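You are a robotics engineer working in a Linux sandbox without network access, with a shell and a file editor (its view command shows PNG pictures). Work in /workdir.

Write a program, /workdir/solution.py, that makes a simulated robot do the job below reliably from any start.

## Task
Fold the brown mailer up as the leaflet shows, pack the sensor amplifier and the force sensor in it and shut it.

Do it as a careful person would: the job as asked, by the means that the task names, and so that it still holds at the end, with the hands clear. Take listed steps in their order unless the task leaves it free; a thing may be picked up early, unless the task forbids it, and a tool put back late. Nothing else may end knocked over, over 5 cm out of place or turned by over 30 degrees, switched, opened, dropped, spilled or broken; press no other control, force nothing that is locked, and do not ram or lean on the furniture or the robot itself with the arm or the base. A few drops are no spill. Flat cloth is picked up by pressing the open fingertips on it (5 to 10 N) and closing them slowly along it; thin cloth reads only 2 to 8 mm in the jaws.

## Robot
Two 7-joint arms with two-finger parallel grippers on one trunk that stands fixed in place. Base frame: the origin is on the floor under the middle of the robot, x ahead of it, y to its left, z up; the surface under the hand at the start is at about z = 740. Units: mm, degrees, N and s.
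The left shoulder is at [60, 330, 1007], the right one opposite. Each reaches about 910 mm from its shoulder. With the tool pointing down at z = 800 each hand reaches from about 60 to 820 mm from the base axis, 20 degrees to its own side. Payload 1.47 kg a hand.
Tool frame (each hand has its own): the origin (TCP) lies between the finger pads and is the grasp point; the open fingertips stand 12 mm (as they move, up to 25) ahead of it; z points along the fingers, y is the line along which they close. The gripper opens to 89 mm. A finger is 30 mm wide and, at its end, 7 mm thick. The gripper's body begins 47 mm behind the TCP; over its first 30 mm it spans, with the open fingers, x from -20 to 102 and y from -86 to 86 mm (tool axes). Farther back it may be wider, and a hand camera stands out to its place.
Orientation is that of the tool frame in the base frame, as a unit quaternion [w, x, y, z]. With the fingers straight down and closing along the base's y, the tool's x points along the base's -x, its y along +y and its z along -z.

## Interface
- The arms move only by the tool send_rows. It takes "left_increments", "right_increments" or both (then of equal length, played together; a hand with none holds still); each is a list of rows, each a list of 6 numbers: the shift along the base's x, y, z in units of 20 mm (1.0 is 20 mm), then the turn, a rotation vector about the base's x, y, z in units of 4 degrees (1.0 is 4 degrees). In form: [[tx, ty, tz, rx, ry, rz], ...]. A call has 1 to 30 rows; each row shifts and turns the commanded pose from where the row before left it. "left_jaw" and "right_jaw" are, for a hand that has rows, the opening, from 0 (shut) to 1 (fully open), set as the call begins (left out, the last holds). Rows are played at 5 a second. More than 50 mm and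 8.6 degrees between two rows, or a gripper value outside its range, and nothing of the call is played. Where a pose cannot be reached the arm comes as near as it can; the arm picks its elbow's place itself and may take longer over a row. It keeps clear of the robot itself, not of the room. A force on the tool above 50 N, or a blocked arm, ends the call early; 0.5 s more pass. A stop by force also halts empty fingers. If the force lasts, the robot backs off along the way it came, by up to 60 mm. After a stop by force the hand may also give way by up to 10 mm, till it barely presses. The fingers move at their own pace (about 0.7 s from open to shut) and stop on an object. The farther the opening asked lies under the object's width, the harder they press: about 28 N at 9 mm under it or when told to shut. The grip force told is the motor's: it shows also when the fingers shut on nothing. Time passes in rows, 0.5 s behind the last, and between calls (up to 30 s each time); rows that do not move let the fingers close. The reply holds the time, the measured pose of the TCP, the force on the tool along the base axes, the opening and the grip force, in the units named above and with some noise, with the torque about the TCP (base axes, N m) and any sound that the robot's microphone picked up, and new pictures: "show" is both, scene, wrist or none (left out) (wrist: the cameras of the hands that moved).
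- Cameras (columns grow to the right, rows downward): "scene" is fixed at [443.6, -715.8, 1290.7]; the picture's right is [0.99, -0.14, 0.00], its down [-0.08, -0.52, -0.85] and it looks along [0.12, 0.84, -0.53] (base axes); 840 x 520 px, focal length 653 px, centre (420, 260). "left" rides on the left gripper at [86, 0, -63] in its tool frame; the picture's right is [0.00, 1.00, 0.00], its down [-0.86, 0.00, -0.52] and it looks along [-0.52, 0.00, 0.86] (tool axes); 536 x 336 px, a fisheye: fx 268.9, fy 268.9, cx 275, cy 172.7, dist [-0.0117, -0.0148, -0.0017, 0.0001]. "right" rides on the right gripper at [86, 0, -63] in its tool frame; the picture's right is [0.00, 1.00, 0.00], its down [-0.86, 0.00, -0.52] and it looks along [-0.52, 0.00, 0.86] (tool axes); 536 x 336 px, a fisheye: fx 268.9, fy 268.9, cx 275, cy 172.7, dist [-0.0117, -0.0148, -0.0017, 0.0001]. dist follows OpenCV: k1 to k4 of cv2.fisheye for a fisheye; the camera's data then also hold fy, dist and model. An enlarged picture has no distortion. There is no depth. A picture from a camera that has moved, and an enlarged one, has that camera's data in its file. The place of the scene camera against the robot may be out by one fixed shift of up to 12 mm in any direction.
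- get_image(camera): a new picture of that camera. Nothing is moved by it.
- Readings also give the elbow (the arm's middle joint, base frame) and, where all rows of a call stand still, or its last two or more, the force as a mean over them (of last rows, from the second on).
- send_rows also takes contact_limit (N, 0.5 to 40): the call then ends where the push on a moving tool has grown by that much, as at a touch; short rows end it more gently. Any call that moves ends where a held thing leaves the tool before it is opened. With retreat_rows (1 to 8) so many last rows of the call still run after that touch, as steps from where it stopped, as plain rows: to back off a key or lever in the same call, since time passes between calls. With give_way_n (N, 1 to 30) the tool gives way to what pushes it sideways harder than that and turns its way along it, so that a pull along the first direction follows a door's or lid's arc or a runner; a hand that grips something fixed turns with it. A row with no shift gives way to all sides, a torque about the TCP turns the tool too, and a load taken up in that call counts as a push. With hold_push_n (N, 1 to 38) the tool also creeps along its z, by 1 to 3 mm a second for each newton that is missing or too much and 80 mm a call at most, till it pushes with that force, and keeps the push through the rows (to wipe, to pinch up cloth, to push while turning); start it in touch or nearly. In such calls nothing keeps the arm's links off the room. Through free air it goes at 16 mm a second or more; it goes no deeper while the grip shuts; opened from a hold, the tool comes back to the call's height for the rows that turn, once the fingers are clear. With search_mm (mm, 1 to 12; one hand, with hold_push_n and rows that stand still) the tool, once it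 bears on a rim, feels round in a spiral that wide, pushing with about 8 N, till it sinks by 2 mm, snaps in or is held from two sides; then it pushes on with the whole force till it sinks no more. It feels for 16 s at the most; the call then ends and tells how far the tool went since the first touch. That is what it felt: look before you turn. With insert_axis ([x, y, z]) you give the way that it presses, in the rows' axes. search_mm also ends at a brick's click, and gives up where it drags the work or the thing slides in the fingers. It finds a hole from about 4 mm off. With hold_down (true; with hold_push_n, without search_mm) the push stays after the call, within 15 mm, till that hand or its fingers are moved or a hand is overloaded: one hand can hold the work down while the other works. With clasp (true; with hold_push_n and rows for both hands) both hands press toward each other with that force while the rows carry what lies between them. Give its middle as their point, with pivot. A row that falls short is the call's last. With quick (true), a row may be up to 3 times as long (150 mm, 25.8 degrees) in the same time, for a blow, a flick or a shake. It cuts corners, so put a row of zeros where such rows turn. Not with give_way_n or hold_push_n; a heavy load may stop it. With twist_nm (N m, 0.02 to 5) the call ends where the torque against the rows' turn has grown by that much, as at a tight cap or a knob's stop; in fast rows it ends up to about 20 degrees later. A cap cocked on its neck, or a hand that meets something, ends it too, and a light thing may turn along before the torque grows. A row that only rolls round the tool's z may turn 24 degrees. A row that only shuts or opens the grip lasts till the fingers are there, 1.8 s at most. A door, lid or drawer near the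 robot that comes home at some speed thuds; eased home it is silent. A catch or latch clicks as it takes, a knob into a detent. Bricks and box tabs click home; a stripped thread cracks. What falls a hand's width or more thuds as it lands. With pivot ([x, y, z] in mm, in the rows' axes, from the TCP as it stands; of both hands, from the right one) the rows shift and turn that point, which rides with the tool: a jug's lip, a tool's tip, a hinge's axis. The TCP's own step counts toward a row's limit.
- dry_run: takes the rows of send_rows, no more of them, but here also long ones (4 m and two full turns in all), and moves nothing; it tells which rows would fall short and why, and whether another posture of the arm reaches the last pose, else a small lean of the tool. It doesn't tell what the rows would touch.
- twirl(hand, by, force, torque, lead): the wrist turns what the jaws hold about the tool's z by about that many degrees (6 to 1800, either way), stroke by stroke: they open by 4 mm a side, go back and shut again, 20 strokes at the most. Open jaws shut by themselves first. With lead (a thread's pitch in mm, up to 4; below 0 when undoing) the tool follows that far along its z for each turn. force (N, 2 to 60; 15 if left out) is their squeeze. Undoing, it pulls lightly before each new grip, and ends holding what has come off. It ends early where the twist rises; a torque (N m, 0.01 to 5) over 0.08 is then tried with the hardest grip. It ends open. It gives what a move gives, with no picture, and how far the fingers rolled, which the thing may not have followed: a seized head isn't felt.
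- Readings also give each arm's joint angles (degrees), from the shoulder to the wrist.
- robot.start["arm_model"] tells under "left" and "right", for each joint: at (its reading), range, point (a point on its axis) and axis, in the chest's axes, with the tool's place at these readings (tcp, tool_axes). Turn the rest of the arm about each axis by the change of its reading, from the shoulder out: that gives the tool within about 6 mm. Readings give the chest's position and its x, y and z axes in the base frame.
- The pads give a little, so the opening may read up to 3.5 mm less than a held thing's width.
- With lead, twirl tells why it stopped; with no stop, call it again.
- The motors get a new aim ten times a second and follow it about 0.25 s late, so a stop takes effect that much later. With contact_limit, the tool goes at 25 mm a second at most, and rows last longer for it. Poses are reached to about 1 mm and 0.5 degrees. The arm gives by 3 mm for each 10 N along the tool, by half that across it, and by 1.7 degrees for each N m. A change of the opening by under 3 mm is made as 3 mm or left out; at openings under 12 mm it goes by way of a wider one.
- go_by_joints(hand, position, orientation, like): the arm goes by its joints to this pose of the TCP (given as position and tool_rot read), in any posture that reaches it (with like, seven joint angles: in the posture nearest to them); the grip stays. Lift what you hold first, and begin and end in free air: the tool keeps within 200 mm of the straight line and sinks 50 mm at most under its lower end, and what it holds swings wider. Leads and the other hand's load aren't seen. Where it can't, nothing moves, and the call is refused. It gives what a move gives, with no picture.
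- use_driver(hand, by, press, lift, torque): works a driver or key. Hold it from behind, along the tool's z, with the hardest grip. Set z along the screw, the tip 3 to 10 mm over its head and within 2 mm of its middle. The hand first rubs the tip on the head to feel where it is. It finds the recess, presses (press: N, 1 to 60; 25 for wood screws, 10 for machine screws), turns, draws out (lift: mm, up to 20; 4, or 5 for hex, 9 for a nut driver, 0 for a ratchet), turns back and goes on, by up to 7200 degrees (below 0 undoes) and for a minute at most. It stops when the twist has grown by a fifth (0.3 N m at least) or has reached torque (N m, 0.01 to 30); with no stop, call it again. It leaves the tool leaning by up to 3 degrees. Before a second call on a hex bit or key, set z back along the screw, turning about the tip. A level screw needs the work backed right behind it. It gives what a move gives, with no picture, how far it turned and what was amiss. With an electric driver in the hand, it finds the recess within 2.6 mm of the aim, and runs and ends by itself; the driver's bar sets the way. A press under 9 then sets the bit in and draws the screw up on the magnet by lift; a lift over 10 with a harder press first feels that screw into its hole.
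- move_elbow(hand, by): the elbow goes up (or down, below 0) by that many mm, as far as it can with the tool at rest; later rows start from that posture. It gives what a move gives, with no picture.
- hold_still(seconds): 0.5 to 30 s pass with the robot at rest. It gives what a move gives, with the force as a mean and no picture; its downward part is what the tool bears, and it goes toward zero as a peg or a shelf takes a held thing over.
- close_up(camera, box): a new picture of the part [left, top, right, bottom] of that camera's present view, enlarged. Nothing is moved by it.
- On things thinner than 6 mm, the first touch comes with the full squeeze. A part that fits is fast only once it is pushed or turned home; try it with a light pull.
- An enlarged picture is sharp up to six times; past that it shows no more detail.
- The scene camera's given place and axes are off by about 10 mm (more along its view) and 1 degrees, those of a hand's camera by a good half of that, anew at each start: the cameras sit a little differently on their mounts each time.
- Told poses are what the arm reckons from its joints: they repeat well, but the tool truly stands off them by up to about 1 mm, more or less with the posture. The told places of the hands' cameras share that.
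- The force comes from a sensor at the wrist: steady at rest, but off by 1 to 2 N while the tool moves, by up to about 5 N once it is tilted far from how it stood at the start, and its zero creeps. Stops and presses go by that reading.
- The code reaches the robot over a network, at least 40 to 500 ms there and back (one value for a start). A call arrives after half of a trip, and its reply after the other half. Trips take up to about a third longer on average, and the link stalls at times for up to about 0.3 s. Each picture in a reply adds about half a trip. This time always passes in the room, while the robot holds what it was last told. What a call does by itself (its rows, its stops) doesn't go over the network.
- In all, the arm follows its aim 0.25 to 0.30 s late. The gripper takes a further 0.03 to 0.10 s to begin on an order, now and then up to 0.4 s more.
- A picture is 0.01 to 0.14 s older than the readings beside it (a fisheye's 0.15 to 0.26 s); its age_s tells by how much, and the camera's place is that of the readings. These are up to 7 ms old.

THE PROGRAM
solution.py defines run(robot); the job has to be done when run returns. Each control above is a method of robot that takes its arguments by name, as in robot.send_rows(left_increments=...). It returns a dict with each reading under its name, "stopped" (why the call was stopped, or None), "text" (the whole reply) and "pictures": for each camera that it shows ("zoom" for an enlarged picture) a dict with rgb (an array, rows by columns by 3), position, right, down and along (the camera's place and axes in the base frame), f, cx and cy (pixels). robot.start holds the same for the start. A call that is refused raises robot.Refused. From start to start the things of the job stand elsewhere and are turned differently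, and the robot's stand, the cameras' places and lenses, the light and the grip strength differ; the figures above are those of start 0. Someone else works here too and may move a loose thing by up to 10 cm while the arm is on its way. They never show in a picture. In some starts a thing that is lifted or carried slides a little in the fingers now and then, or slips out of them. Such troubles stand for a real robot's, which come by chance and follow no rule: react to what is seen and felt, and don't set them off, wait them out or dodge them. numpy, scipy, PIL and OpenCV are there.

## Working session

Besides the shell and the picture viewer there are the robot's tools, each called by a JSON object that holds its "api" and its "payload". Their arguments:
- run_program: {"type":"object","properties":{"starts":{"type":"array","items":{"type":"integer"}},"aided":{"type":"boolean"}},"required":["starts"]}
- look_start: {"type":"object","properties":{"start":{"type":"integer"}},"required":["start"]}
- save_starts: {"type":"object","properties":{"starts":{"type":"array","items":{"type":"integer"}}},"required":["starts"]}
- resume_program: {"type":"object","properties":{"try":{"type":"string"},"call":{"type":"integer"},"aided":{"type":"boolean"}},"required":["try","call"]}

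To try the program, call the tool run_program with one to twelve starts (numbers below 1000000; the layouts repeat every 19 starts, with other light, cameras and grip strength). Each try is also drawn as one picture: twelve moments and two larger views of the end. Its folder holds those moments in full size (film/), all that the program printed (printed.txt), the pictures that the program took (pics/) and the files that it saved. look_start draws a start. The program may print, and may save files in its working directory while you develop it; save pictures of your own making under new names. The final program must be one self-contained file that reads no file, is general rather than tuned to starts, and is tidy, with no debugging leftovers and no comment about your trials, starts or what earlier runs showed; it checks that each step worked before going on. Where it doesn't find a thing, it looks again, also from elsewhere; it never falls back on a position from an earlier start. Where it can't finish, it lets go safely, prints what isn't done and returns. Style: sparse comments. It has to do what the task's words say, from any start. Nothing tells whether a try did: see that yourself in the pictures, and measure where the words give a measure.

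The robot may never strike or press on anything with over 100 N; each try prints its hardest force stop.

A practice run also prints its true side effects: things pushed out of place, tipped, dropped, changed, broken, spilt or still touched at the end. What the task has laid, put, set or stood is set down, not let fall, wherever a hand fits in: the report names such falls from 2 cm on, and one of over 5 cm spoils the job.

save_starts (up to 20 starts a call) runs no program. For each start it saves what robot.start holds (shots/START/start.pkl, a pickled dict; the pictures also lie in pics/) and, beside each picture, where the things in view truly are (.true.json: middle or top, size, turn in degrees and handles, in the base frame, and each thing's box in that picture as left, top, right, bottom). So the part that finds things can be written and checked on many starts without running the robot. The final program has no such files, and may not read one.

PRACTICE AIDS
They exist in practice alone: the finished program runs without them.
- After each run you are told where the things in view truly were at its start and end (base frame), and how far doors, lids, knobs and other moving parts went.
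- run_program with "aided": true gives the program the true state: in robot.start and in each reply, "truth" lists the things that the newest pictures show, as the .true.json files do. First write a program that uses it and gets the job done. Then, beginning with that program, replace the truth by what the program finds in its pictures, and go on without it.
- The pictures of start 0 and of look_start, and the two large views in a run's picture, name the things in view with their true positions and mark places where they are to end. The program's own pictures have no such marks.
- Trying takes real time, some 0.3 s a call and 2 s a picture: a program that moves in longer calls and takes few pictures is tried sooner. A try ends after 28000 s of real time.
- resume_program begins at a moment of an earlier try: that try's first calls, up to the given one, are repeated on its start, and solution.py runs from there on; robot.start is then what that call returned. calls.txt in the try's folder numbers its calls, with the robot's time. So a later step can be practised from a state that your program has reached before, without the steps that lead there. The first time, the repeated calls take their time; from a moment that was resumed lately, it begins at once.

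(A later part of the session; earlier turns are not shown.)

```bash
cd /workdir; cat fold.py
```

```text
FRONT, BACK, WALL = -46.0, 46.2, 57.3
EAR, SIDE_HINGE, OUTER, TOP = 78.3, 80.6, 58.2, 4.8
FRONT_ANGLE = 87


class Box:
    """The mailer's place and folds. Its frame: u toward the lid, v to the left, z up from the table.

    Points and attitudes are given as for the left hand and are mirrored for the right one.
    """

    def __init__(self):
        self.place, self.folds = np.zeros(3), {}

    def to_base(self, point):
        return about_z(self.place[2]) @ np.array(point, float) + [self.place[0], self.place[1], TABLE]

    def from_base(self, point):
        return about_z(-self.place[2]) @ (np.array(point, float) - [self.place[0], self.place[1], TABLE])

    def direction(self, hand, vector):
        return about_z(self.place[2]) @ np.multiply(vector, [1, SIDE[hand], 1])

    def tool(self, hand, position, rot):
        mirror = np.diag([1.0, SIDE[hand], 1.0])
        return self.to_base(mirror @ position), about_z(self.place[2]) @ mirror @ rot @ mirror

    def pose(self, hand, point, rot, width=0.0, finger=0):
        """Puts the middle of the fingertips at the point, or with finger=+-1 the end of that pad."""
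        return self.tool(hand, np.array(point, float) - rot @ [0, finger * width / 2, tip_ahead(width)], rot)

    def touch(self, hand, point, normal, rot, width=0.0):
        """Puts the fingertips against the face that has this point and normal."""
        normal = np.array(normal, float)
        return self.pose(hand, point + normal * tip_reach(rot, -normal, width), rot, width)

    def view(self, hand, target=(0, 40, 20), lean=45, distance=270):
        return self.tool(hand, *view_pose(target, attitude(90, lean, 90), distance))


def front_point(angle, radius, v, out=0.0):
    return np.array([FRONT - radius * cos(angle) - out * sin(angle), v, CARD / 2 + radius * sin(angle) - out * cos(angle)])


class Worker:
    def __init__(self, arms, eyes, box):
        self.arms, self.eyes, self.box = arms, eyes, box

    def travel(self, goals, jaws=None, height=150):
        """Up to a clear height, across, and down to the goals."""
        paths = {}
        for hand, (position, rot) in goals.items():
            start, start_rot = self.arms.aim[hand]
            level = max(TABLE + height, position[2])
            paths[hand] = [(np.r_[start[:2], max(level, start[2])], start_rot), (np.r_[position[:2], level], rot), (position, rot)]
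        return self.arms.move(paths, jaws)

    def hold(self, hand, u, v, rot, force=20):
        goal = self.box.touch(hand, (u, v, CARD), UP, rot)
        self.travel({hand: raised(goal, 14)}, {hand: 0}, 60)
        self.arms.move({hand: raised(goal, 3)}, step=10)
        self.arms.press(hand, force, rows=4)
        # The arm gives sideways as it presses; take that pull off the card.
        eased = self.arms.shifted(hand, self.arms.force(hand) * [0.3, 0.3, 0])
        self.arms.press(hand, force, [eased] * 3, hold_down=True)

    def locate(self, views, free=()):
        """Takes the mailer's place and its free folds from the pictures, if the model fits them."""
        box, ears = self.box, [name for name in free if name.endswith("ear")]
        free = [name for name in free if name not in ears]
        fits = [fit_mailer(views, box.place, box.folds, free, reaches=(12, 6, 3, 3))]
        if fits[0][2] < 0.72:
            fits.append(fit_mailer(views, search_place(views, box.place, box.folds), box.folds, free))
        place, folds, _ = max(fits, key=lambda fit: fit[2])
        searched = search_folds(views, place, folds, free)
        if any(abs(searched[name] - folds[name]) > 12 for name in free):
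            fits.append(fit_mailer(views, place, searched, free))
            DEV.say('other folds', [(name, round(folds[name]), round(fits[-1][1][name])) for name in free], np.array([100 * fit[2] for fit in fits]))
        place, folds, share = max(fits, key=lambda fit: fit[2])
        folds.update({name: fold_by_cut_edge(views, place, folds, name) for name in ears})
        DEV.compare(place, folds, free + ears, share, views)
        if share > 0.5:
            box.place, box.folds = place, folds
        return share > 0.5

    def measure(self, hands, free=(), **view):
        """Looks at the mailer from the sides."""
        for shift in ((0, 0, 0), (-25, 0, 40), (0, 0, 90)):
            poses = {hand: self.box.view(hand, **view) for hand in hands}
            self.travel({hand: (position + shift, rot) for hand, (position, rot) in poses.items()}, {hand: 0 for hand in hands}, 120)
            for hand in hands:
                if self.arms.width(hand) > 4:
                    self.arms.grip(hand, FULL)
                    self.arms.grip(hand, 0)
            views = self.eyes.look(hands)
            if self.locate(views, free):
                return views
        raise Unfinished("the mailer is not as it should be")

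    def repeat(self, action, worked, failure, tries=3):
        for _ in range(tries):
            try:
                action()
            except Blocked:
                self.arms.let_go()
            if worked():
                return
        raise Unfinished(failure)

    def fold_until(self, name, least, fold, hands, free=(), **view):
        """Folds again until the pictures show that the panel stays at this angle or beyond."""

        def worked():
            self.measure(hands, (name, *free), **view)
            return self.box.folds[name] >= least

        self.repeat(fold, worked, "the %s panel would not stay folded" % name)

    def has_card(self, hand):
        return 0.8 < self.arms.width(hand) < 4


class Walls(Worker):
    def drag(self, place):
        """Slides the flat blank with the open fingers.

        It follows about half of the stroke, and it turns only while it slides; hence the small circles.
        """
        arms, box = self.arms, self.box
        hand = LEFT if box.place[1] > -20 else RIGHT
        miss = place - box.place
        stroke = np.r_[miss[:2], 0] * min(1.8, 160 / np.linalg.norm(miss[:2]))
        twist = np.clip(2.2 * miss[2], -70, 70)
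        start = box.to_base((0, 0, CARD + tip_ahead(80))) - stroke / 4
        circle = min(10, abs(twist) / 4)
        path = [(start + t * stroke + circle * np.array([cos(720 * t) - 1, sin(720 * t), 0]), attitude(45 * SIDE[hand] + (t - 0.5) * twist))
                for t in np.linspace(0, 1, 25)]
        self.travel({OTHER[hand]: (np.array([430, 330 * SIDE[OTHER[hand]], 950.0]), attitude(90 * SIDE[OTHER[hand]]))})
        self.travel({hand: raised(path[0], 15)}, {hand: 80})
        arms.move({hand: raised(path[0], 3)}, step=10)
        arms.press(hand, 6, rows=4)
        arms.press(hand, 6, [raised(pose, arms.aim[hand][0][2] - start[2]) for pose in path])
        arms.let_up(hand)
        arms.move({hand: raised(arms.aim[hand], 120)})

    def pinch_pose(self, hand, v=40):
        return self.box.pose(hand, front_point(90, 30, v), attitude(90))

    def catch_front(self, hand, height, first, angles, then=(), v=40, width=40):
        """Presses one pad on the front wall's edge and takes it along an arc; tells whether it still bears on it."""
        arms, inward = self.arms, self.box.direction(hand, [1, 0, 0])
        start = self.box.pose(hand, (FRONT - WALL - 4, v, height), attitude(90, 3, 180), width, 1)
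        self.travel({hand: raised(start, 6)}, {hand: width}, 20)
        arms.move({hand: start}, step=3)
        arms.press(hand, 4, along=inward, rows=9)
        arc = [(WALL * (cos(first) - cos(angle)) + min(1.3, 0.07 * (angle - first)), WALL * (sin(angle) - sin(first))) for angle in angles]
        arms.move({hand: [arms.shifted(hand, along * inward + up * UP) for along, up in arc + list(then)]})
        arms.wait(1.5)
        DEV.show('up')
        return arms.force(hand) @ inward < -0.9

    def raise_front(self, hand):
        """Swings the front wall of the flat blank upright and pinches it; tells whether that worked."""
        arms, box, other = self.arms, self.box, OTHER[hand]
        expected = box.place
        self.travel({other: box.view(other, (-20, 90, 0)), hand: box.view(hand, (-50, 40, 0))})
        self.hold(other, 25, -25, attitude(180, 35, 30), 28)
        held = self.locate(self.eyes.look([hand])) and np.abs(box.place - expected).max() < 10
        for height in (0.5, 0.2, 0.8, 0.0, 0.5, -0.4, 1.1, 0.3) if held else ():
            # A small first lift sets the crease, so that the edge stays off the table for the full swing.
            caught = self.catch_front(hand, height, 0, (11, 23))
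            arms.move({hand: arms.shifted(hand, box.direction(hand, [-12, 0, 0]))})
            if caught:
                self.catch_front(hand, height + 0.3, 5, (16, 28, 40, 52, 64, 76), [(50, 42)])
                arms.move({hand: box.pose(hand, front_point(85, 32, 40, 1), attitude(90), 26, 1)}, {hand: 26})
                arms.move({hand: self.pinch_pose(hand)}, {hand: 14})
                arms.grip(hand, 0)
                DEV.show('pinch', [hand])
                if self.has_card(hand):
                    box.folds["front"] = 90
                    break
                arms.move({hand: raised(arms.aim[hand], 40)})
                arms.move({hand: arms.shifted(hand, box.direction(hand, [-45, 0, 0]))})
        arms.let_up(other)
        arms.move({other: [box.pose(other, (40, 90, 50), attitude(180, 30, 60)), box.view(other)]})
        return self.has_card(hand)

    def swing(self, hand, angle=146, v=40):
        """Creases the back wall by swinging the base up over it while the lid is held down."""
        arms, other = self.arms, OTHER[hand]

        def pose(a):
            lean = np.interp(a, [0, 90, 145], [0, 10, 20])
            span = BACK - FRONT - np.interp(a, [30, 70], [0, 0.7])
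            hinge = np.array([BACK - span * cos(a), v, CARD / 2 + span * sin(a)])
            return self.box.pose(hand, hinge + 30 * np.array([sin(lean), 0, cos(lean)]), attitude(90, lean, 0))

        self.hold(other, 172, 100, attitude(90, 42, 85))
        arms.move({hand: [pose(a) for a in np.linspace(8, angle, 16)]})
        arms.wait(12)
        DEV.show('swing')
        arms.move({hand: [pose(a) for a in np.linspace(angle, 90, 7)[1:]]})
        arms.let_up(other)
        arms.back_off(other, 90)
        arms.move({hand: [pose(a) for a in np.linspace(80, 0, 9)]})
        self.box.folds["back"] = 76

    def crease_front(self, hand, angle=145):
        arms, box, other = self.arms, self.box, OTHER[hand]

        def pose(a, v, radius=47):
            return box.pose(hand, front_point(a, radius, v, 1), attitude(90, np.interp(a, [90, 130], [0, 14]), 180), 20, 1)

        self.hold(other, 15, 125, attitude(90, 45, 90), 25)
        arms.move({hand: pose(90, 40, 30)}, {hand: 20})
        arms.move({hand: [pose(88, 40, 45), pose(88, -20, 45)]}, step=15)
        arms.move({hand: [pose(a, -20) for a in np.linspace(100, angle, 6)]}, step=15)
        arms.wait(12)
        DEV.show('front')
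        arms.move({hand: [pose(a, -20) for a in np.linspace(angle, 75, 8)[1:]]}, step=15)
        arms.move({hand: self.side_pinch(hand)}, {hand: 30}, step=15)
        arms.let_up(other)
        box.folds["front"] = FRONT_ANGLE

    def side_pinch(self, hand):
        return self.box.pose(hand, front_point(FRONT_ANGLE, 36, 38), turn([0, FRONT_ANGLE - 90, 0]) @ attitude(90, 34, 90))

    def carry(self, hand, place):
        """Moves the mailer by the pinched front wall."""
        start = self.arms.aim[hand]
        held = self.box.from_base(start[0]), about_z(-self.box.place[2]) @ start[1]
        self.box.place = np.array(place, float)
        end = self.box.to_base(held[0]), about_z(place[2]) @ held[1]
        self.arms.move({hand: [raised(start, 2), raised(end, 2), end]}, step=15)

    def unpinch(self, hand):
        self.arms.grip(hand, 22)
        self.arms.move({hand: [raised(self.arms.aim[hand], 45), self.box.pose(hand, (-46, 160, 110), attitude(90, 30, 90))]})

    def pinch_front(self, hand):
        """Makes sure that this hand holds the creased front wall, and the other one doesn't."""
        arms = self.arms
        if self.has_card(OTHER[hand]):
            self.unpinch(OTHER[hand])
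        if self.has_card(hand):
            return
        for attempt in range(4):
            if attempt:
                self.unpinch(hand)
                self.measure([hand], ("front", "back", "lid"))
            if np.linalg.norm(arms.aim[hand][0] - self.side_pinch(hand)[0]) > 8:
                self.travel({hand: raised(self.side_pinch(hand), 45)}, {hand: 30}, 100)
                arms.move({hand: self.side_pinch(hand)}, step=20)
            arms.grip(hand, 0)
            if self.has_card(hand):
                self.box.folds["front"] = FRONT_ANGLE
                return
        raise Unfinished("the front wall could not be gripped")

    def fold_ear(self, hand, end, angle=146):
        """Over-folds the front (end=-1) or the back (end=1) ear so that it stays along the side."""

        def pose(a, gap=0.0):
            along, normal = np.array([-end * sin(a), cos(a), 0]), np.array([end * cos(a), sin(a), 0])
            radius = np.interp(a, [0, 30, 60, 90, 145], [33, 31, 27, 30, 34])
            rot = about_z(end * np.interp(a, [0, 45, 145], [-15, 0, 6])) @ attitude(0, 56, 90)
            hinge = np.array([FRONT if end < 0 else BACK + np.interp(a, [90, 145], [1.5, 4]), EAR, np.interp(a, [60, 100], [14, 18])])
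            return self.box.touch(hand, hinge + radius * along + (CARD / 2 + gap) * normal, normal, rot)

        self.pinch_front(OTHER[hand])
        self.travel({hand: self.box.pose(hand, (end * 78, 140, 24), about_z(-15 * end) @ attitude(0, 56, 90))}, {hand: 0}, 24)
        self.arms.move({hand: [pose(0, 12)] + [pose(a) for a in np.linspace(0, angle, 11)]})
        self.arms.wait(3)
        self.arms.move({hand: [pose(a) for a in np.linspace(angle, 70, 5)[1:]] + [self.box.pose(hand, (end * 10, 140, 24), attitude(0, 56, 90))]})
        self.box.folds[hand + (" front ear" if end < 0 else " back ear")] = 83

    def right_back_wall(self, hand):
        """The back wall sags under the lid, and the first tab would fix it as it stands."""
        path = [self.box.pose(hand, (u, v, 80), attitude(0, 56, 90)) for u, v in ((10, 175), (110, 175), (110, 85), (57, 85))]
        self.arms.move({hand: path[:3]}, {hand: 0})
        self.arms.move({hand: [path[3], path[2]]}, step=10)
        self.arms.move({hand: path[1::-1]})
        self.box.folds["back"] = 82

    def fork(self, hand, point, lean, width, finger=-1):
        """The fingers astride a side wall, pitched away from the lid."""
        return self.box.pose(hand, point, turn([0, -10, 0]) @ attitude(0, lean, 90), width, finger)

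    def curl_side(self, hand):
        """Gets under the flat side flap and leads its inner half over the ears."""
        arms, box, other = self.arms, self.box, OTHER[hand]
        steep = attitude(0, 48, 90)

        def chain(outer, inner, radius=36):
            top = np.array([0, SIDE_HINGE + OUTER * cos(outer) + TOP * cos((outer + inner) / 2), OUTER * sin(outer) + TOP * sin((outer + inner) / 2)])
            return top + radius * np.array([0, cos(inner), sin(inner)]), np.array([0, sin(inner), -cos(inner)])

        def lead(outer, inner, lean, width):
            point, normal = chain(outer, inner)
            return self.fork(hand, point + normal + [0, PLATE * abs(normal[1]), 0], lean, width)

        upright = arms.aim[other]
        pivot, tilt = box.to_base([0, -SIDE[hand] * SIDE_HINGE, 0]), turn(box.direction(hand, [12 * SIDE[hand], 0, 0]))
        self.travel({hand: box.pose(hand, (0, 225, 12), steep)}, {hand: 0}, 60)
        arms.move({other: (pivot + tilt @ (upright[0] - pivot), tilt @ upright[1])}, step=15)
        arms.move({hand: box.pose(hand, (0, 180, 12), steep)}, step=20)
        arms.move({other: upright}, step=15)
        arms.move({hand: [box.touch(hand, *chain(outer, 1.8 * outer), steep) for outer in (20, 30, 40, 50)]})
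        arms.move({hand: lead(50, 90, 45, 28)}, {hand: 28})
        arms.move({hand: lead(50, 90, 45, 56)}, {hand: 56})
        arms.move({hand: [lead(62, 112, 42, 56), lead(74, 135, 38, 56), lead(84, 158, 32, 56), self.fork(hand, (0, 38, 61), 25, 56)]}, step=20)

    def lever_side(self, hand, outer):
        """Takes a side wall that has sprung open between the fingers and stands it up again."""

        def pose(a, width=76):
            return self.fork(hand, (0, SIDE_HINGE + 38 * cos(a) + sin(a), 38 * sin(a) - cos(a)), np.interp(a, [45, 86], [45, 25]), width, 1)

        arc = [pose(a) for a in np.linspace(max(25, outer - 18), 86, 5)]
        self.travel({hand: (arc[0][0] - 55 * arc[0][1][:, 2], arc[0][1])}, {hand: 76}, 120)
        self.arms.move({hand: arc}, step=15)
        for width in (67, 58):
            self.arms.move({hand: pose(86, width)}, {hand: width})

    def pinch_side(self, hand):
        """Squeezes the inner wall against the ears and strokes it down; tells whether the jaws had it."""
        arms = self.arms
        for v, z, lean, width in ((37, 46, 16, 50), (42, 30, 8, 43), (50, 18, 2, 33), (58, 13, 0, 24)):
            arms.move({hand: self.fork(hand, (0, v, z), lean, width)}, {hand: width}, step=10)
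        arms.move({hand: self.fork(hand, (0, 77.5, 14), 0, 6, 0)}, {hand: 0})
        arms.wait(0.5)
        if not 2.2 * CARD < arms.width(hand) < 6 * CARD:
            return False
        arms.grip(hand, 9)
        arms.move({hand: self.fork(hand, (0, 78, 31), 0, 9, 0)}, step=8)
        arms.grip(hand, 0)
        arms.move({hand: self.fork(hand, (0, 78, 8), 0, 6, 0)}, step=4, contact_limit=40)
        DEV.show('slid', [hand])
        # Take the load off first, or the hand would drop on the floor as it opens.
        arms.press(hand, 3, rows=4)
        DEV.show('eased', [hand])
        return True

    def seat_tab(self, hand):
        """Presses on the inner wall's upper edge with the step on the finger's back till the tab clicks."""
        arms, clicks = self.arms, self.arms.clicks

        def pose(v, z):
            return self.box.pose(hand, (-3, v, z), turn([0, -10, 0]) @ attitude(0, 12, 270))

        arms.move({hand: pose(62, 72)}, {hand: 0})
        arms.move({hand: [pose(62, 55), pose(68, 54)]}, step=8)
        for force in (14, 20, 26, 32, 37):
            arms.press(hand, force, rows=5)
            DEV.show('seat', [hand])
            if arms.clicks > clicks:
                break
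        arms.let_up(hand)
        arms.move({hand: pose(66, 85)})

    def roll_side(self, hand):
        """Rolls the side wall over the ears, until its tab has clicked into the slot."""
        arms, box, clicks = self.arms, self.box, self.arms.clicks
        chain = [hand + " " + name for name in ("outer", "top", "inner")]

        def roll():
            outer = box.folds.get(chain[0], 0)
            self.pinch_front(OTHER[hand])
            box.folds.update(dict.fromkeys(chain, 90))
            if outer < 20:
                self.curl_side(hand)
            else:
                self.lever_side(hand, outer)
            pinched = self.pinch_side(hand)
            arms.grip(hand, max(20, arms.width(hand) + 5))
            arms.move({hand: self.fork(hand, (-3, 78.2, 72), 0, 20, 0)})
            self.unpinch(OTHER[hand])
            if pinched and arms.clicks == clicks:
                self.seat_tab(hand)
            arms.move({hand: box.pose(hand, (-30, 130, 100), attitude(30, 15, 135))})

        def seated():
            if arms.clicks > clicks:
                box.folds.update(dict.fromkeys(["front", "back", hand + " front ear", hand + " back ear"], 88.5))
            self.measure([hand], (*chain[:1 if arms.clicks > clicks else 3], "lid"))
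            return arms.clicks > clicks and box.folds[chain[0]] > 72

        self.repeat(roll, seated, "the %s wall's tab would not click in" % hand)
        box.folds[chain[0]] = 90
```

```bash
cd /workdir; cat lid.py; cat pack.py
```

```text
LID, WING = 89.8, 72.4
HIGH_VIEW = {"target": (0, 20, 70), "lean": 52}
LOW_VIEW = {"target": (-10, 0, 55), "lean": 75, "distance": 290}


class Lid(Worker):
    def pose(self, hand, along, v, inside, rot, width=0.0, finger=0, lid=0):
        """A pose in the frame of the lid, which leans forward from upright by that angle."""
        axes = turn([0, -lid, 0])
        return self.box.pose(hand, [BACK, 0, CARD / 2 + 58] + axes @ [-inside, v, along], axes @ rot, width, finger)

    def pinch_lid(self, hand):
        """Makes sure that this hand holds the upright lid, reaching over its flat wing."""
        arms, rot = self.arms, attitude(90, 70, 90)

        def pinch():
            self.measure(list(SIDE), ("back", "lid"))
            self.travel({hand: self.pose(hand, 75, 140, 0, rot, 70)}, {hand: 70})
            arms.move({hand: self.pose(hand, 50, 62, 0, rot, 70)})
            arms.move({hand: self.pose(hand, 50, 62, 0, rot)}, {hand: 0})
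            arms.wait(0.5)
            if not self.has_card(hand):
                self.unpinch_lid(hand)

        if not self.has_card(hand):
            self.repeat(pinch, lambda: self.has_card(hand), "the lid could not be gripped")

    def unpinch_lid(self, hand):
        self.arms.grip(hand, 50)
        self.arms.back_off(hand, 85)

    def fold_wing(self, hand, along, angle=151):
        """Sweeps the wing round with one finger and squeezes it toward the lid between both."""
        arms, rot = self.arms, attitude(90, 65, 90)
        reach = tip_reach(rot, [0, -1, 0], 0)

        def pose(out, inside, width=50):
            return self.pose(hand, along, WING + out + reach, inside, rot, width, 1)

        self.travel({hand: pose(70, -40)}, {hand: 50}, 120)
        arms.move({hand: [pose(*p) for p in ((25, -35), (25, -14), (27, 7), (19, 24))]}, step=20)
        arms.move({hand: [pose(*p) for p in ((1, 34), (-16, 34), (-26, 30))]}, step=20)
        tight = 26 * np.tan(np.radians(180 - angle)) + 1.1
        arms.move({hand: pose(-26, tight, tight + 1)}, {hand: tight + 1})
        arms.wait(5)
        # A wing that snaps back loses part of its set, so it is let go slowly.
        for inside in (20, 26, 32):
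            arms.move({hand: pose(-26, inside, inside + 1)}, {hand: inside + 1}, step=4)
        arms.move({hand: pose(-24, 32)}, {hand: 50})
        arms.move({hand: pose(8, 32)}, step=4)
        arms.move({hand: pose(70, 32)})
        self.box.folds[hand + " wing"] = 88

    def fold_held_wing(self, hand):
        self.pinch_lid(OTHER[hand])
        self.fold_wing(hand, 54)

    def fold_free_wing(self, hand):
        """Folds a wing low down, while the other hand holds the far side wall."""
        arms, other, rot = self.arms, OTHER[hand], attitude(0, 35, 180)
        self.travel({other: self.box.pose(other, (-42, 78.2, 85), rot)}, {other: 26}, 120)
        arms.move({other: self.box.pose(other, (-12, 78.2, 42), rot)}, step=20)
        arms.grip(other, 0)
        if self.has_card(hand):
            self.unpinch_lid(hand)
        self.fold_wing(hand, 34)
        arms.grip(other, 26)
        arms.back_off(other, 60)

    def fold_tuck(self, hand, angle=128, v=30):
        arms, rot = self.arms, attitude(90, 15, 90)

        def pose(out, inside, width=50):
            return self.pose(hand, LID + out + 3, v, inside, rot, width, 1)

        self.pinch_lid(OTHER[hand])
        arms.move({hand: [self.pose(hand, LID + 10, 140, 0, rot, 50, 1), self.pose(hand, LID + 28, 120, -35, rot, 50, 1)]}, {hand: 50})
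        arms.move({hand: [pose(*p) for p in ((28, -35), (28, -14), (29, 7), (20, 25), (1, 33), (-16, 34), (-22, 33))]}, step=20)
        inside = 22 * np.tan(np.radians(180 - angle)) + 1.1
        arms.move({hand: pose(-22, inside, inside + 1)}, {hand: inside + 1})
        arms.wait(3)
        arms.move({hand: pose(-20, 35)}, {hand: 50})
        arms.move({hand: [pose(-5, 34), pose(40, 34), self.pose(hand, LID + 40, 140, 70, rot)]}, step=20)
        self.box.folds["tuck"] = angle - 58

    def close(self, hand, v=10):
        """Swings the lid down in the fork of the fingers, the front one bending the tuck in behind the front wall."""
        arms, box = self.arms, self.box
        folds = dict(box.folds)
        start = np.clip(folds["lid"], 0, 38)

        def fork(lid, askew=25, width=28, out=0):
            rot = turn([0, askew, 0]) @ attitude(90, 0, 90)
            return self.pose(hand, LID - 24.6 + out, v, -CARD / 2 - max(0, width - 38) / 2, rot, width, -1, lid)

        above, astride = fork(start, width=60, out=60), fork(start, width=60)
        wings_in = [fork(lid) for lid in np.linspace(start, 40, 6)]
        tuck_in = [fork(50), fork(56), fork(62, 29), fork(67, 39)]
        down = [fork(lid, askew, 38) for lid, askew in ((71, 53), (75, 67), (79, 79), (85, 85), (90, 90))]
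        self.travel({hand: above}, {hand: 60}, 200)
        arms.move({hand: astride}, step=15)
        arms.move({hand: fork(start, width=38)}, {hand: 38})
        arms.move({hand: wings_in}, {hand: 28}, step=10)
        # A wing that has landed on its wall holds the lid back, and the box slides along instead.
        box.folds.update({"lid": 35, "tuck": 120})
        self.locate(self.eyes.look([OTHER[hand]]), ("lid",))
        caught = box.folds["lid"] < 28
        if not caught and arms.move({hand: tuck_in}, step=10, contact_limit=10) and arms.move({hand: down[:3]}, {hand: 38}, step=10, contact_limit=10):
            DEV.show('tucked')
            arms.move({hand: down[3:]}, step=10)
            arms.press(hand, 6)
            DEV.show('closed')
            arms.let_up(hand)
            arms.move({hand: raised(arms.aim[hand], 30)})
            box.folds.update({"back": 91, "lid": 88, "tuck": 90})
            return
        arms.move({hand: wings_in[::-1]}, step=10)
        arms.move({hand: astride}, {hand: 60})
        arms.move({hand: above}, step=15)
        box.folds = {**folds, "lid": 8 if caught else 25}
        for side in SIDE if caught else ():
            self.measure(list(SIDE), ("lid",), **HIGH_VIEW)
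            self.fold_free_wing(side)

    def press_shut(self, hand):
        """Holds the lid down till its crease has set."""
        goal = self.box.touch(hand, (-28, 0, 60), UP, attitude(90))
        self.travel({hand: raised(goal, 20)}, {hand: 0}, 100)
        self.arms.move({hand: raised(goal, 6)}, step=8)
        self.arms.press(hand, 20, rows=8)
        self.arms.wait(10)
        DEV.show('pressed')
        self.arms.let_up(hand)
        self.box.folds["lid"] = 90


PACKING_LEAN, GRIP_HEIGHT, CARRY_HEIGHT = 16, 12, 42


class Item:
    """A thing to pack. Its spot is x, y and the direction across which it is gripped."""

    def __init__(self, name, detect, width, radius, room):
        self.name, self.detect, self.width, self.radius, self.room = name, detect, width, radius, room
        self.round = width == 2 * radius
        self.spot, self.seat = None, 0.0

    def see(self, views, around=(590, -20), extent=(300, 480), height=0.0, cell=1.5):
        """The spot on which the pictures agree best, if any."""
        points = grid(np.subtract(around[:2], extent), np.add(around[:2], extent), cell, height)
        found = np.array([one for view in views for one in self.detect(view, points, cell)]).reshape(-1, 4)
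        near = np.linalg.norm(found[:, None, 1:3] - found[:, 1:3], axis=2) < 25
        support = near @ found[:, 0] + 0.01 * found[:, 0]
        return found[support.argmax(), 1:] if support.max(initial=0) > 0.45 else None

    def grasp(self, hand, spot, height, lean=PACKING_LEAN):
        rot = about_z(spot[2]) @ attitude(0, lean, 180)
        return np.array([spot[0], spot[1], TABLE + height]) - (tip_ahead(self.width) - 4) * rot[:, 2], rot


class Packer(Worker):
    def route(self, hand, goal, height, jaws=None):
        """Goes there at this height of the TCP, and around the lid if that is up."""
        start, side, legs = self.arms.aim[hand], SIDE[hand], []
        if "back" not in self.box.folds or np.linalg.norm(goal[0][:2] - start[0][:2]) < 40:
            return self.travel({hand: goal}, jaws, height)
        for position, rot in (start, goal):
            u, v, z = self.box.from_base(position)
            z = max(z, height)
            spots = [(u, v, z), (u, side * max(250, side * v), z)]
            if abs(v) < 130 and u < BACK:
                spots[1:] = (-18, v, z), (-18, 135 * side, z), (-18, 150 * side, height), (-18, 250 * side, height)
            legs.append([(self.box.to_base(spot), rot) for spot in spots])
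        return self.arms.move({hand: legs[0] + legs[1][::-1] + [goal]}, jaws)

    def stand_by(self, hand):
        """Takes the idle hand out of the way, to where it sees the mailer once that stands."""
        goal = self.box.view(hand, (-15, 50, 20)) if "back" in self.box.folds else (np.array([430, WORK[1] + 330 * SIDE[hand], TABLE + 170]), attitude(0))
        self.route(hand, goal, 130, {hand: 0})

    def search(self, item):
        self.arms.move({hand: (np.r_[position[:2], max(position[2], TABLE + 240)], rot) for hand, (position, rot) in self.arms.aim.items()})
        views = []
        for look in TABLE_LOOKS + SPARE_LOOKS:
            views += self.eyes.look_at_table(*look)
            item.spot = item.see(views)
            DEV.item(item)
            if item.spot is not None:
                return
        raise Unfinished("the %s is nowhere to be seen" % item.name)

    def plan_grasp(self, item):
        """The hand, the spot with the direction of that hand's grip, and the lean at which it reaches."""
        hand = LEFT if item.spot[1] > WORK[1] else RIGHT
        side, (x, y, direction) = SIDE[hand], item.spot
        if item.round:
            direction = np.clip(np.degrees(np.arctan2(y - 330 * side, x - 60)), -20, 20)
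        spot = np.array([x, y, side * ((side * direction + 30) % 180 - 30)])
        leans = PACKING_LEAN, 0, 28, -15, 38, -30
        return hand, spot, leans[int(np.argmax([min(10, spare_reach(hand, item.grasp(hand, spot, 85, lean))) for lean in leans]))]

    def holds(self, hand, item):
        return abs(self.arms.width(hand) - item.width + 1) < 5

    def seat(self, hand, item, spot, height):
        """How far the hand's camera sees the held item off the spot, along the width of the fingers."""
        seen = item.see(self.eyes.look([hand]), spot, (70, 70), height - GRIP_HEIGHT, 0.8)
        DEV.held(item, seen, spot)
        return item.seat if seen is None else (seen[:2] - spot[:2]) @ about_z(spot[2])[:2, 0]

    def pick(self, item):
        """Takes the item and lifts it; gives the hand and its lean."""
        arms = self.arms
        for _ in range(8):
            hand, spot, lean = self.plan_grasp(item)
            self.stand_by(OTHER[hand])
            self.route(hand, item.grasp(hand, spot, 85, lean), 110, {hand: item.width + 30})
            item.spot = item.see(self.eyes.look([hand]), spot, (150, 150), cell=0.8)
            DEV.item(item)
            if item.spot is None:
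                self.search(item)
                continue
            same_hand, now, _ = self.plan_grasp(item)
            if same_hand != hand or np.abs(now - spot).max() > 12:
                continue
            arms.move({hand: item.grasp(hand, now, 32, lean)}, step=25)
            if arms.move({hand: item.grasp(hand, now, GRIP_HEIGHT, lean)}, step=5, contact_limit=6):
                arms.grip(hand, 0)
                if self.holds(hand, item):
                    item.seat = np.clip(self.seat(hand, item, now, GRIP_HEIGHT), -6, 6)
                    arms.move({hand: item.grasp(hand, now, CARRY_HEIGHT, lean)}, step=15)
                if self.holds(hand, item):
                    return hand, lean
            arms.grip(hand, FULL)
            arms.move({hand: item.grasp(hand, now, 85, lean)})
        raise Unfinished("the %s could not be picked up" % item.name)

    def set_down(self, item, hand, lean, goal, floor, height, opening):
        """Carries the held item over the goal and lowers it there; tells whether it is out of the hand."""
        arms, aim = self.arms, np.array(goal, float)
        self.route(hand, item.grasp(hand, goal, height, lean), CARRY_HEIGHT + 20)
        if self.holds(hand, item):
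            aim[:2] -= (self.seat(hand, item, goal, height) - item.seat) * about_z(goal[2])[:2, 0]
            arms.move({hand: item.grasp(hand, aim, height, lean)})
            arms.move({hand: item.grasp(hand, aim, floor + GRIP_HEIGHT - 5, lean)}, step=5, contact_limit=4)
            DEV.show('set', [hand])
        if self.holds(hand, item) and arms.pose(hand)[0][2] > item.grasp(hand, aim, floor + GRIP_HEIGHT + 12, lean)[0][2]:
            arms.move({hand: item.grasp(hand, aim, height, lean)}, step=20)
            return False
        arms.grip(hand, item.width + opening)
        arms.move({hand: (np.r_[arms.aim[hand][0][:2], TABLE + 110], arms.aim[hand][1])}, step=20)
        item.spot = np.array(goal, float)
        return True

    def park(self, item, table, allowed, unwanted):
        """Moves the item to the nearest bare place that is allowed, and if possible not unwanted."""
        own = np.linalg.norm(table.points[..., :2] - item.spot[:2], axis=2)
        bare = table.CELL * ndimage.distance_transform_edt(table.bare | (own < item.radius + 8))
        fits = allowed & (bare > item.radius + 10)
        cost = own + table.points[..., 0] + 1000 * unwanted - 3 * np.minimum(bare, item.radius + 30)
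        spots = [np.r_[point[:2], 0] for point in table.points[fits][np.argsort(cost[fits])]]
        hand, _, lean = self.plan_grasp(item)
        spot = next((spot for spot in spots if min(spare_reach(hand, item.grasp(hand, spot, 85, angle)) for angle in (lean, PACKING_LEAN)) > 20), None)
        if spot is None:
            raise Unfinished("there is no room for the %s" % item.name)
        DEV.say('park', item.name, item.spot, spot)
        if not self.set_down(item, *self.pick(item), spot, 0, CARRY_HEIGHT, 20):
            raise Unfinished("the %s could not be set aside" % item.name)

    def pack(self, item, side):
        box = self.box

        def put_in():
            hand, lean = self.pick(item)
            for _ in range(2 if lean == PACKING_LEAN else 0):
                self.measure([OTHER[hand]], ("lid",), target=(-15, 50, 20))
                if self.set_down(item, hand, lean, np.r_[box.to_base((3, 28.5 * side, 0))[:2], box.place[2]], CARD, 88, 5):
                    break
            else:
                # Where the side flap lay, the table is bare and within easy reach.
                self.set_down(item, hand, lean, np.r_[box.to_base((0, 190 * SIDE[hand], 0))[:2], 0], 0, CARRY_HEIGHT, 20)
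            self.stand_by(hand)

        def packed():
            item.spot = item.see(self.measure(list(SIDE), ("lid",), target=(-20, 0, 0), lean=35), box.place, (90, 110), CARD, 0.8)
            DEV.say('packed?', item.name, item.spot is not None and np.r_[box.from_base([*item.spot[:2], 0])[:2], item.spot[2]])
            if item.spot is not None and np.all(np.abs(box.from_base([*item.spot[:2], 0])[:2]) < (25, 56)):
                return True
            self.search(item)
            return False

        self.repeat(put_in, packed, "the %s would not go in" % item.name, 5)
```

```bash
cd /workdir; cat see.py
```

```text
def symmetric(half):
    return half + [(u, -v) for u, v in half[::-1]]


def strip(u0, u1, v0, v1):
    return [(u0, v0), (u1, v0), (u1, v1), (u0, v1)]


def blank_panels():
    """Each panel's parent, a point and the direction of its hinge, and its outline in the flat blank."""
    ear = [(48.2, 78.3), (48.2, 116), (52, 119.7), (86.2, 119.7), (100.7, 95), (101.8, 78.3)]
    wing = [(106, 72.4), (107, 81), (109.6, 87.5), (115.4, 97.3), (122.6, 105.7), (132.3, 114.2), (143, 122.3), (170.6, 122.3), (188.6, 72.4)]
    panels = {
        "base": (None, (0, 0), (0, 0), strip(-46, 46.2, -80.6, 80.6)),
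        "front": ("base", (-46, 0), (0, 1), symmetric([(-92.7, 2.4), (-97, 8.8), (-103.3, 11), (-103.3, 78.3), (-46, 78.3)])),
        "back": ("base", (46.2, 0), (0, -1), strip(46.2, 104.2, -78.3, 78.3)),
        "lid": ("back", (104.2, 0), (0, -1), strip(104.2, 194, -72.4, 72.4)),
        "tuck": ("lid", (194, 0), (0, -1), symmetric([(194, 68.7), (220, 68.7), (231, 66.3), (239.5, 60.5), (244.2, 53), (245.8, 44)])),
    }
    for hand, side in SIDE.items():
        for name, parent, hinge, outline in (
            ("front ear", "front", 78.3, [(-u, v) for u, v in ear]),
            ("back ear", "back", 78.3, ear),
            ("wing", "lid", 72.4, wing),
            ("outer", "base", 80.6, strip(-46.5, 46.5, 80.6, 138.8)),
            ("top", hand + " outer", 138.8, strip(-43.5, 43.5, 138.8, 143.6)),
            ("inner", hand + " top", 143.6, [(-43.3, 143.6), (43.3, 143.6), (40.3, 199.4), (-40.3, 199.4)]),
        ):
            panels[hand + " " + name] = parent, (0, side * hinge), (side, 0), [(u, side * v) for u, v in outline]
    return panels


def border(outline, spacing=4.0):
    """Points along a flat outline, with the outward direction at each."""
    corners = np.array([(u, v, 0.0) for u, v in outline])
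    sense = np.sign(np.cross(corners, np.roll(corners, -1, 0))[:, 2].sum())
    points, outward = [], []
    for a, b in zip(corners, np.roll(corners, -1, 0)):
        length = np.linalg.norm(b - a)
        count = max(1, round(length / spacing))
        points += [a + (b - a) * (k + 0.5) / count for k in range(count)]
        outward += [sense * np.cross(b - a, UP) / length] * count
    return np.array(points), np.array(outward)


PANELS = blank_panels()
BORDERS = {name: border(panel[3]) for name, panel in PANELS.items()}
PANEL_ENDS = np.cumsum([len(points) for points, _ in BORDERS.values()])[:-1]
MOUNT_SPREAD = [0.7, 0.7, 0.7, 5, 5, 8, 0.3]
POSE_SPREAD = [0.1, 0.1, 0.1, 0.6, 0.6, 0.6, 0.01]


def panel_frames(place, folds):
    """The rotation and shift that take each panel from the flat blank to where it is."""
    frames = {None: (about_z(place[2]), np.array([place[0], place[1], TABLE + CARD / 2]))}
    for name, (parent, point, axis, _) in PANELS.items():
        (rot, shift), point = frames[parent], np.array([*point, 0.0])
        own = rot @ turn(np.array([*axis, 0.0]) * folds[name]) if folds.get(name) else rot
        frames[name] = own, shift + rot @ point - own @ point
    return frames


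def mailer_rim(place, folds):
    """Rows of (point, outward direction, offset to one face) along the edges of all panels."""
    frames, rows = panel_frames(place, folds), []
    for name, (points, outward) in BORDERS.items():
        rot, shift = frames[name]
        rows.append(np.stack([points @ rot.T + shift, outward @ rot.T, np.tile(rot[:, 2] * CARD / 2, (len(points), 1))], 1))
    return np.vstack(rows)


def brownness(rgb):
    return (rgb[..., 0] - rgb[..., 2]) / (rgb.sum(-1) + 0.1)


def is_card(rgb):
    return (brownness(rgb) > 0.09) & (rgb[..., 1] > 0.55 * rgb[..., 0]) & (rgb[..., 1] > rgb[..., 2]) & (rgb.sum(-1) > 0.4)


def is_bare(rgb):
    return (np.abs(brownness(rgb)) < 0.07) & (rgb.min(-1) > 0.35)


def is_blue(rgb):
    return (brownness(rgb) < -0.11) & (rgb[..., 2] > 1.2 * rgb[..., 1])


def grid(low, high, cell, height=0.0):
    x, y = np.meshgrid(np.arange(low[0], high[0], cell), np.arange(low[1], high[1], cell), indexing="ij")
    return np.stack([x, y, np.full(x.shape, TABLE + height)], -1)


def fill(shape, polygons):
    mask = np.zeros(shape[:2], np.uint8)
    for polygon in polygons:
        cv2.fillPoly(mask, [np.round(np.asarray(polygon) * 8).astype(np.int32)], 1, shift=3)
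    return mask


class View:
    """A hand camera's picture.

    Its told axes, place and focal length are corrected by the camera's mount and by this one pose's error.
    """

    def __init__(self, picture, mount):
        self.picture, self.mount, self.pose_error = picture, mount, np.zeros(7)
        self.axes = np.array([picture[key] for key in ("right", "down", "along")], float)
        rgb = picture["rgb"].astype(np.float32)
        dimmest = np.where(rgb.max(2) < 250, rgb.min(2), 0)
        self.rgb = rgb / np.median(rgb[dimmest >= np.percentile(dimmest, 90)], axis=0)
        card, grey = is_card(self.rgb).astype(np.uint8), np.log(self.rgb.mean(-1) + 0.05)
        self.evidence = card * 1.0 - is_bare(self.rgb)
        detail = np.abs(cv2.GaussianBlur(grey, None, 0.6) - cv2.GaussianBlur(grey, None, 1.6))
        self.roughness = cv2.blur(detail * cv2.morphologyEx(card, cv2.MORPH_CLOSE, np.ones((5, 5))), (3, 3))

    def project(self, points, nudge=0):
        mount, picture = self.mount + self.pose_error + nudge, self.picture
        x, y, z = np.moveaxis(((points - picture["position"]) @ self.axes.T - mount[3:6]) @ turn(mount[:3]), -1, 0)
        off = np.hypot(x, y) + 1e-9
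        angle = np.minimum(np.arctan2(off, z), 1.4)
        scale = angle * np.polyval([*picture["dist"][::-1], 1], angle ** 2) / off * (1 + mount[6] / 100)
        return np.stack([picture["cx"] + picture["f"] * scale * x, picture["cy"] + picture["fy"] * scale * y], -1)

    def colours(self, pixels):
        """White-balanced colours at a two-dimensional array of pixels; black outside the picture."""
        return cv2.remap(self.rgb, pixels.astype(np.float32), None, cv2.INTER_LINEAR)

    def overhead(self, points):
        return self.colours(self.project(points))

    def cover(self, points):
        return fill(self.rgb.shape, np.split(self.project(points), PANEL_ENDS))

    def edges(self, rim, reach):
        """Finds the edges between card and table near the model's outline.

        Gives the rim's rows that matched, the face that shows at each, the edges' pixels and normals,
        and how many rows could have matched.
        """
        points, outward, thickness = rim.transpose(1, 0, 2)
        pixels = self.project(points)
        tangent = self.project(points + np.cross(outward, thickness)) - pixels
        normal = tangent[:, ::-1] * [1, -1] / (np.linalg.norm(tangent, axis=1, keepdims=True) + 1e-9)
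        out, face = (((self.project(points + step) - pixels) * normal).sum(1, keepdims=True) for step in (outward, thickness))
        normal, face = normal * np.sign(out), np.sign(face * out)
        pixels = self.project(points + face * thickness)
        covered = self.cover(points + thickness) | self.cover(points - thickness)
        probes = pixels[:, None] + normal[:, None] * np.array([2.0, 3.5, 5.0])[:, None]
        exposed = cv2.remap(covered, probes.astype(np.float32), None, cv2.INTER_NEAREST, borderValue=1).max(1) == 0
        steps = np.arange(-reach - 3, reach + 3.1, 0.5)
        rgb = self.colours(pixels[:, None] + normal[:, None] * steps[:, None])
        drop = -ndimage.gaussian_filter1d(rgb[..., 0] - rgb[..., 2], 2.0, axis=1, order=1)[:, 5:-5]
        drop *= is_card(rgb[:, :-10]) & is_bare(rgb[:, 10:])
        at, rows = drop[:, 1:-1].argmax(1) + 1, np.arange(len(rim))
        before, peak, after = (drop[rows, at + k] for k in (-1, 0, 1))
        found = exposed & (peak > 0.006) & (peak >= before) & (peak >= after)
        offset = steps[at + 5] + 0.25 * (after - before) / (2 * peak - before - after + 1e-9)
        unhidden = (is_card(rgb) | is_bare(rgb))[:, [0, -1]].all(1)
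        return rows[found], face[found], (pixels + normal * offset[:, None])[found], normal[found], (exposed & unhidden).sum()


def search_blank(views, cell=4.0, half=68):
    """The place at which the flat blank covers the most brown and leaves the least around it."""
    points = grid((200, -550), (900, 450), cell, CARD)
    colours = [view.overhead(points) for view in views]
    evidence = np.mean([is_card(rgb) * 1.0 - is_bare(rgb) for rgb in colours], 0).astype(np.float32)
    found = []
    for angle in range(-180, 180, 4):
        shape = fill((2 * half + 1,) * 2, [(panel[3] @ about_z(angle)[:2, :2].T)[:, ::-1] / cell + half for panel in PANELS.values()])
        template = (2.0 * shape - cv2.dilate(shape, np.ones((11, 11), np.uint8))).astype(np.float32)
        score = cv2.filter2D(evidence, -1, template, borderType=cv2.BORDER_CONSTANT) / np.abs(template).sum()
        found.append((score.max(), *points[np.unravel_index(score.argmax(), score.shape)][:2], angle))
    return np.array(max(found)[1:])


def coverage(views, points):
    return sum((view.cover(points) * view.evidence).sum() for view in views)


def search_place(views, place, folds):
    """The place near this one at which the model covers the most brown."""
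    points = mailer_rim(np.zeros(3), folds)[:, 0]
    for step in (1, 0.3):
        places = place + step * np.mgrid[-4:5, -4:5, -3:4].reshape(3, -1).T * [25, 25, 10]
        place = max(places, key=lambda one: coverage(views, points @ about_z(one[2]).T + [*one[:2], 0]))
    return place


def search_folds(views, place, folds, free):
    for name in free:
        options = {change: {**folds, name: folds.get(name, 0) + change} for change in range(-90, 31, 5)}
        folds = options[max(options, key=lambda change: coverage(views, mailer_rim(place, options[change])[:, 0]) - 5 * abs(change))]
    return folds


def fold_by_cut_edge(views, place, folds, name):
    """Against other card a flap shows only by the flutes in its cut edge."""
    _, hinge, axis, _ = PANELS[name]
    points = BORDERS[name][0]
    points = points[np.abs(np.cross(points - [*hinge, 0], [*axis, 0])[:, 2]) > 6]

    def score(angle):
        rot, shift = panel_frames(place, {**folds, name: angle})[name]
        edge = points @ rot.T + shift
        edge = edge[None, edge[:, 2] >= min(TABLE + 35, np.median(edge[:, 2]))]
        return sum(cv2.remap(view.roughness, view.project(edge).astype(np.float32), None, cv2.INTER_LINEAR).mean() for view in views)

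    return max(range(0, 121, 2), key=score)


def fit_mailer(views, place, folds, free=(), mounts=(), reaches=(16, 8, 4, 3)):
    """Lays the model's outline on the pictures' edges by its place, the free folds and the given mounts.

    Gives the place, the folds and the share of the outline that fits in the worst picture.
    """
    model = np.r_[place, [folds.get(name, 0) for name in free]]
    corrections = [*mounts, *(view.pose_error for view in views)]
    for correction in corrections:
        correction[:] = 0
    expected = np.concatenate([model, *corrections])
    spread = np.r_[30, 30, 15, [8] * len(free), MOUNT_SPREAD * len(mounts), POSE_SPREAD * len(views)]

    def unpack(values):
        return values[:3], {**folds, **dict(zip(free, values[3:]))}

    def misses(change=0, nudge=0):
        rim = mailer_rim(*unpack(model + change))
        return np.concatenate([((view.project(rim[rows, 0] + face * rim[rows, 2], nudge) - pixels) * normal).sum(1)
                               for view, (rows, face, pixels, normal, _) in zip(views, matches)])

    for reach in reaches:
        matches = [view.edges(mailer_rim(*unpack(model)), reach) for view in views]
        counts = [len(match[0]) for match in matches]
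        for _ in range(4):
            miss = misses()
            by_model = np.transpose([misses(change=step) - miss for step in 0.1 * np.eye(len(model))]) / 0.1
            by_camera = np.transpose([misses(nudge=step) - miss for step in 0.1 * np.eye(7)]) / 0.1
            slopes = np.hstack([by_model] + [by_camera * np.repeat([one is view.mount or one is view.pose_error for view in views], counts)[:, None]
                                             for one in corrections])
            weighted = slopes.T / (max(1.0, reach / 3) ** 2 + miss ** 2)
            pull = weighted @ miss + (np.concatenate([model, *corrections]) - expected) / spread ** 2
            steps = np.linalg.solve(weighted @ slopes + np.diag(spread ** -2.0), pull)
            model -= steps[:len(model)]
            for correction, step in zip(corrections, steps[len(model):].reshape(-1, 7)):
                correction -= step
    fitting = np.split(np.abs(misses()) < 2, np.cumsum(counts)[:-1])
    return (*unpack(model), min((fits.sum() / match[4] for fits, match in zip(fitting, matches) if match[4] >= 30), default=0))


def amplifiers(view, points, cell):
    """Blue blocks of the amplifier's size, as (score, x, y, direction of the long side)."""
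    top, foot = view.overhead(points + 17 * UP), view.overhead(points)
    hulls = []
    for rgb in (top, foot):
        mask = cv2.morphologyEx(is_blue(cv2.blur(rgb, (2 * int(1 / cell) + 1,) * 2)).astype(np.uint8), cv2.MORPH_OPEN, np.ones((3, 3), np.uint8))
        mask = cv2.morphologyEx(mask, cv2.MORPH_CLOSE, np.ones((int(8 / cell) | 1,) * 2, np.uint8))
        hulls.append(fill(mask.shape, [cv2.convexHull(contour) for contour in cv2.findContours(mask, cv2.RETR_EXTERNAL, cv2.CHAIN_APPROX_SIMPLE)[0]]))
    found = []
    for contour in cv2.findContours(hulls[0] & hulls[1], cv2.RETR_EXTERNAL, cv2.CHAIN_APPROX_SIMPLE)[0]:
        corners = cv2.boxPoints(cv2.minAreaRect(contour))[:, ::-1] * cell + points[0, 0, :2]
        short, long = sorted((corners[1] - corners[0], corners[2] - corners[1]), key=np.linalg.norm)
        error = np.hypot(np.linalg.norm(long) + cell - 70, np.linalg.norm(short) + cell - 42)
        if error < 20:
            around = foot[np.abs(np.linalg.norm(points[..., :2] - corners.mean(0), axis=2) - 55) < 6]
            if (is_bare(around) | is_card(around)).mean() > 0.3:
                found.append((1 - error / 30, *corners.mean(0), np.degrees(np.arctan2(long[1], long[0]))))
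    return found


def force_sensors(view, points, cell):
    """Pale discs with a ring of six dark holes, as (score, x, y, 0)."""
    rgb = view.overhead(points + 18.5 * UP)
    grey = np.log(rgb.mean(-1) + 0.1)
    holes = cv2.GaussianBlur(grey, None, 4 / cell) - cv2.GaussianBlur(grey, None, 1.3 / cell)
    pale = cv2.blur(((np.abs(brownness(rgb)) < 0.08) & (rgb.min(-1) > 0.25)).astype(np.float32), (int(30 / cell) | 1,) * 2)
    shifts = [np.float32([[1, 0, 19 / cell * cos(angle)], [0, 1, 19 / cell * sin(angle)]]) for angle in range(0, 360, 6)]
    ring = [cv2.warpAffine(holes, shift, holes.shape[::-1]) for shift in shifts]
    score = np.max([np.min(ring[k::10], 0) - np.max(ring[(k + 5) % 10::10], 0).clip(0) for k in range(10)], 0) * (pale > 0.7)
    peaks = (score == ndimage.maximum_filter(score, int(30 / cell))) & (score > 0.025)
    return [(min(1.0, 8 * score[i, j]), *points[i, j, :2], 0.0) for i, j in np.argwhere(peaks)]


class TableMap:
    """Where the table is bare, on a grid."""

    LOW, HIGH, CELL = (250, -520), (880, 480), 5.0

    def __init__(self, views):
        self.points = grid(self.LOW, self.HIGH, self.CELL)
        bare = seen = 0
        for view in views:
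            pixels, ray = view.project(self.points), self.points - view.picture["position"]
            clear_of_fingers = (pixels[..., 1] > 2) & (pixels[..., 1] < 0.66 * len(view.rgb))
            usable = clear_of_fingers & (np.abs(pixels[..., 0] - view.picture["cx"]) < 215) & (np.linalg.norm(ray[..., :2], axis=2) < -1.3 * ray[..., 2])
            bare, seen = bare + (usable & is_bare(view.colours(pixels))), seen + usable
        self.bare = bare > 0.7 * seen
        wide = ndimage.binary_opening(self.bare, np.ones((5, 5)))
        self.front_edge = self.LOW[0] + self.CELL * np.percentile([*wide.argmax(0)[wide.any(0)], len(wide)], 20)
        self.right_edge = self.LOW[1] + self.CELL * np.percentile([*wide.argmax(1)[wide.any(1)], 0], 35)

    def cell(self, spot):
        return tuple(np.clip(np.round((np.array(spot[:2]) - self.LOW) / self.CELL), 0, np.array(self.bare.shape) - 1).astype(int))

    def clearance(self, places, outlines):
        """The distance from these outlines at all of these places; below zero inside them."""
        polygons = [((outline @ about_z(place[2])[:2, :2].T + place[:2] - self.LOW) / self.CELL)[:, ::-1] for place in places for outline in outlines]
        inside = fill(self.bare.shape, polygons) > 0
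        return self.CELL * (ndimage.distance_transform_edt(~inside) - ndimage.distance_transform_edt(inside))


def view_pose(target, rot, distance):
    """The hand's pose from which its camera sees the target, clear of the fingers."""
    return np.array(target, float) - rot @ (LENS + distance * SIGHT), rot


class Eyes:
    def __init__(self, arms):
        self.arms = arms
        self.mounts = {hand: np.zeros(7) for hand in SIDE}

    def look(self, hands):
        self.arms.wait(0.6)
        return [View(self.arms.robot.get_image(camera=hand)["pictures"][hand], self.mounts[hand]) for hand in hands]

    def look_at_table(self, x, y, spread, yaw, lean, toward, distance):
        """Both hands look at once, to the left and to the right of a place."""
        poses = {hand: view_pose((x, y + side * spread, TABLE), attitude(side * yaw, lean, side * toward), distance) for hand, side in SIDE.items()}
        self.arms.move(poses, {LEFT: FULL, RIGHT: FULL})
        return self.look(SIDE)
```

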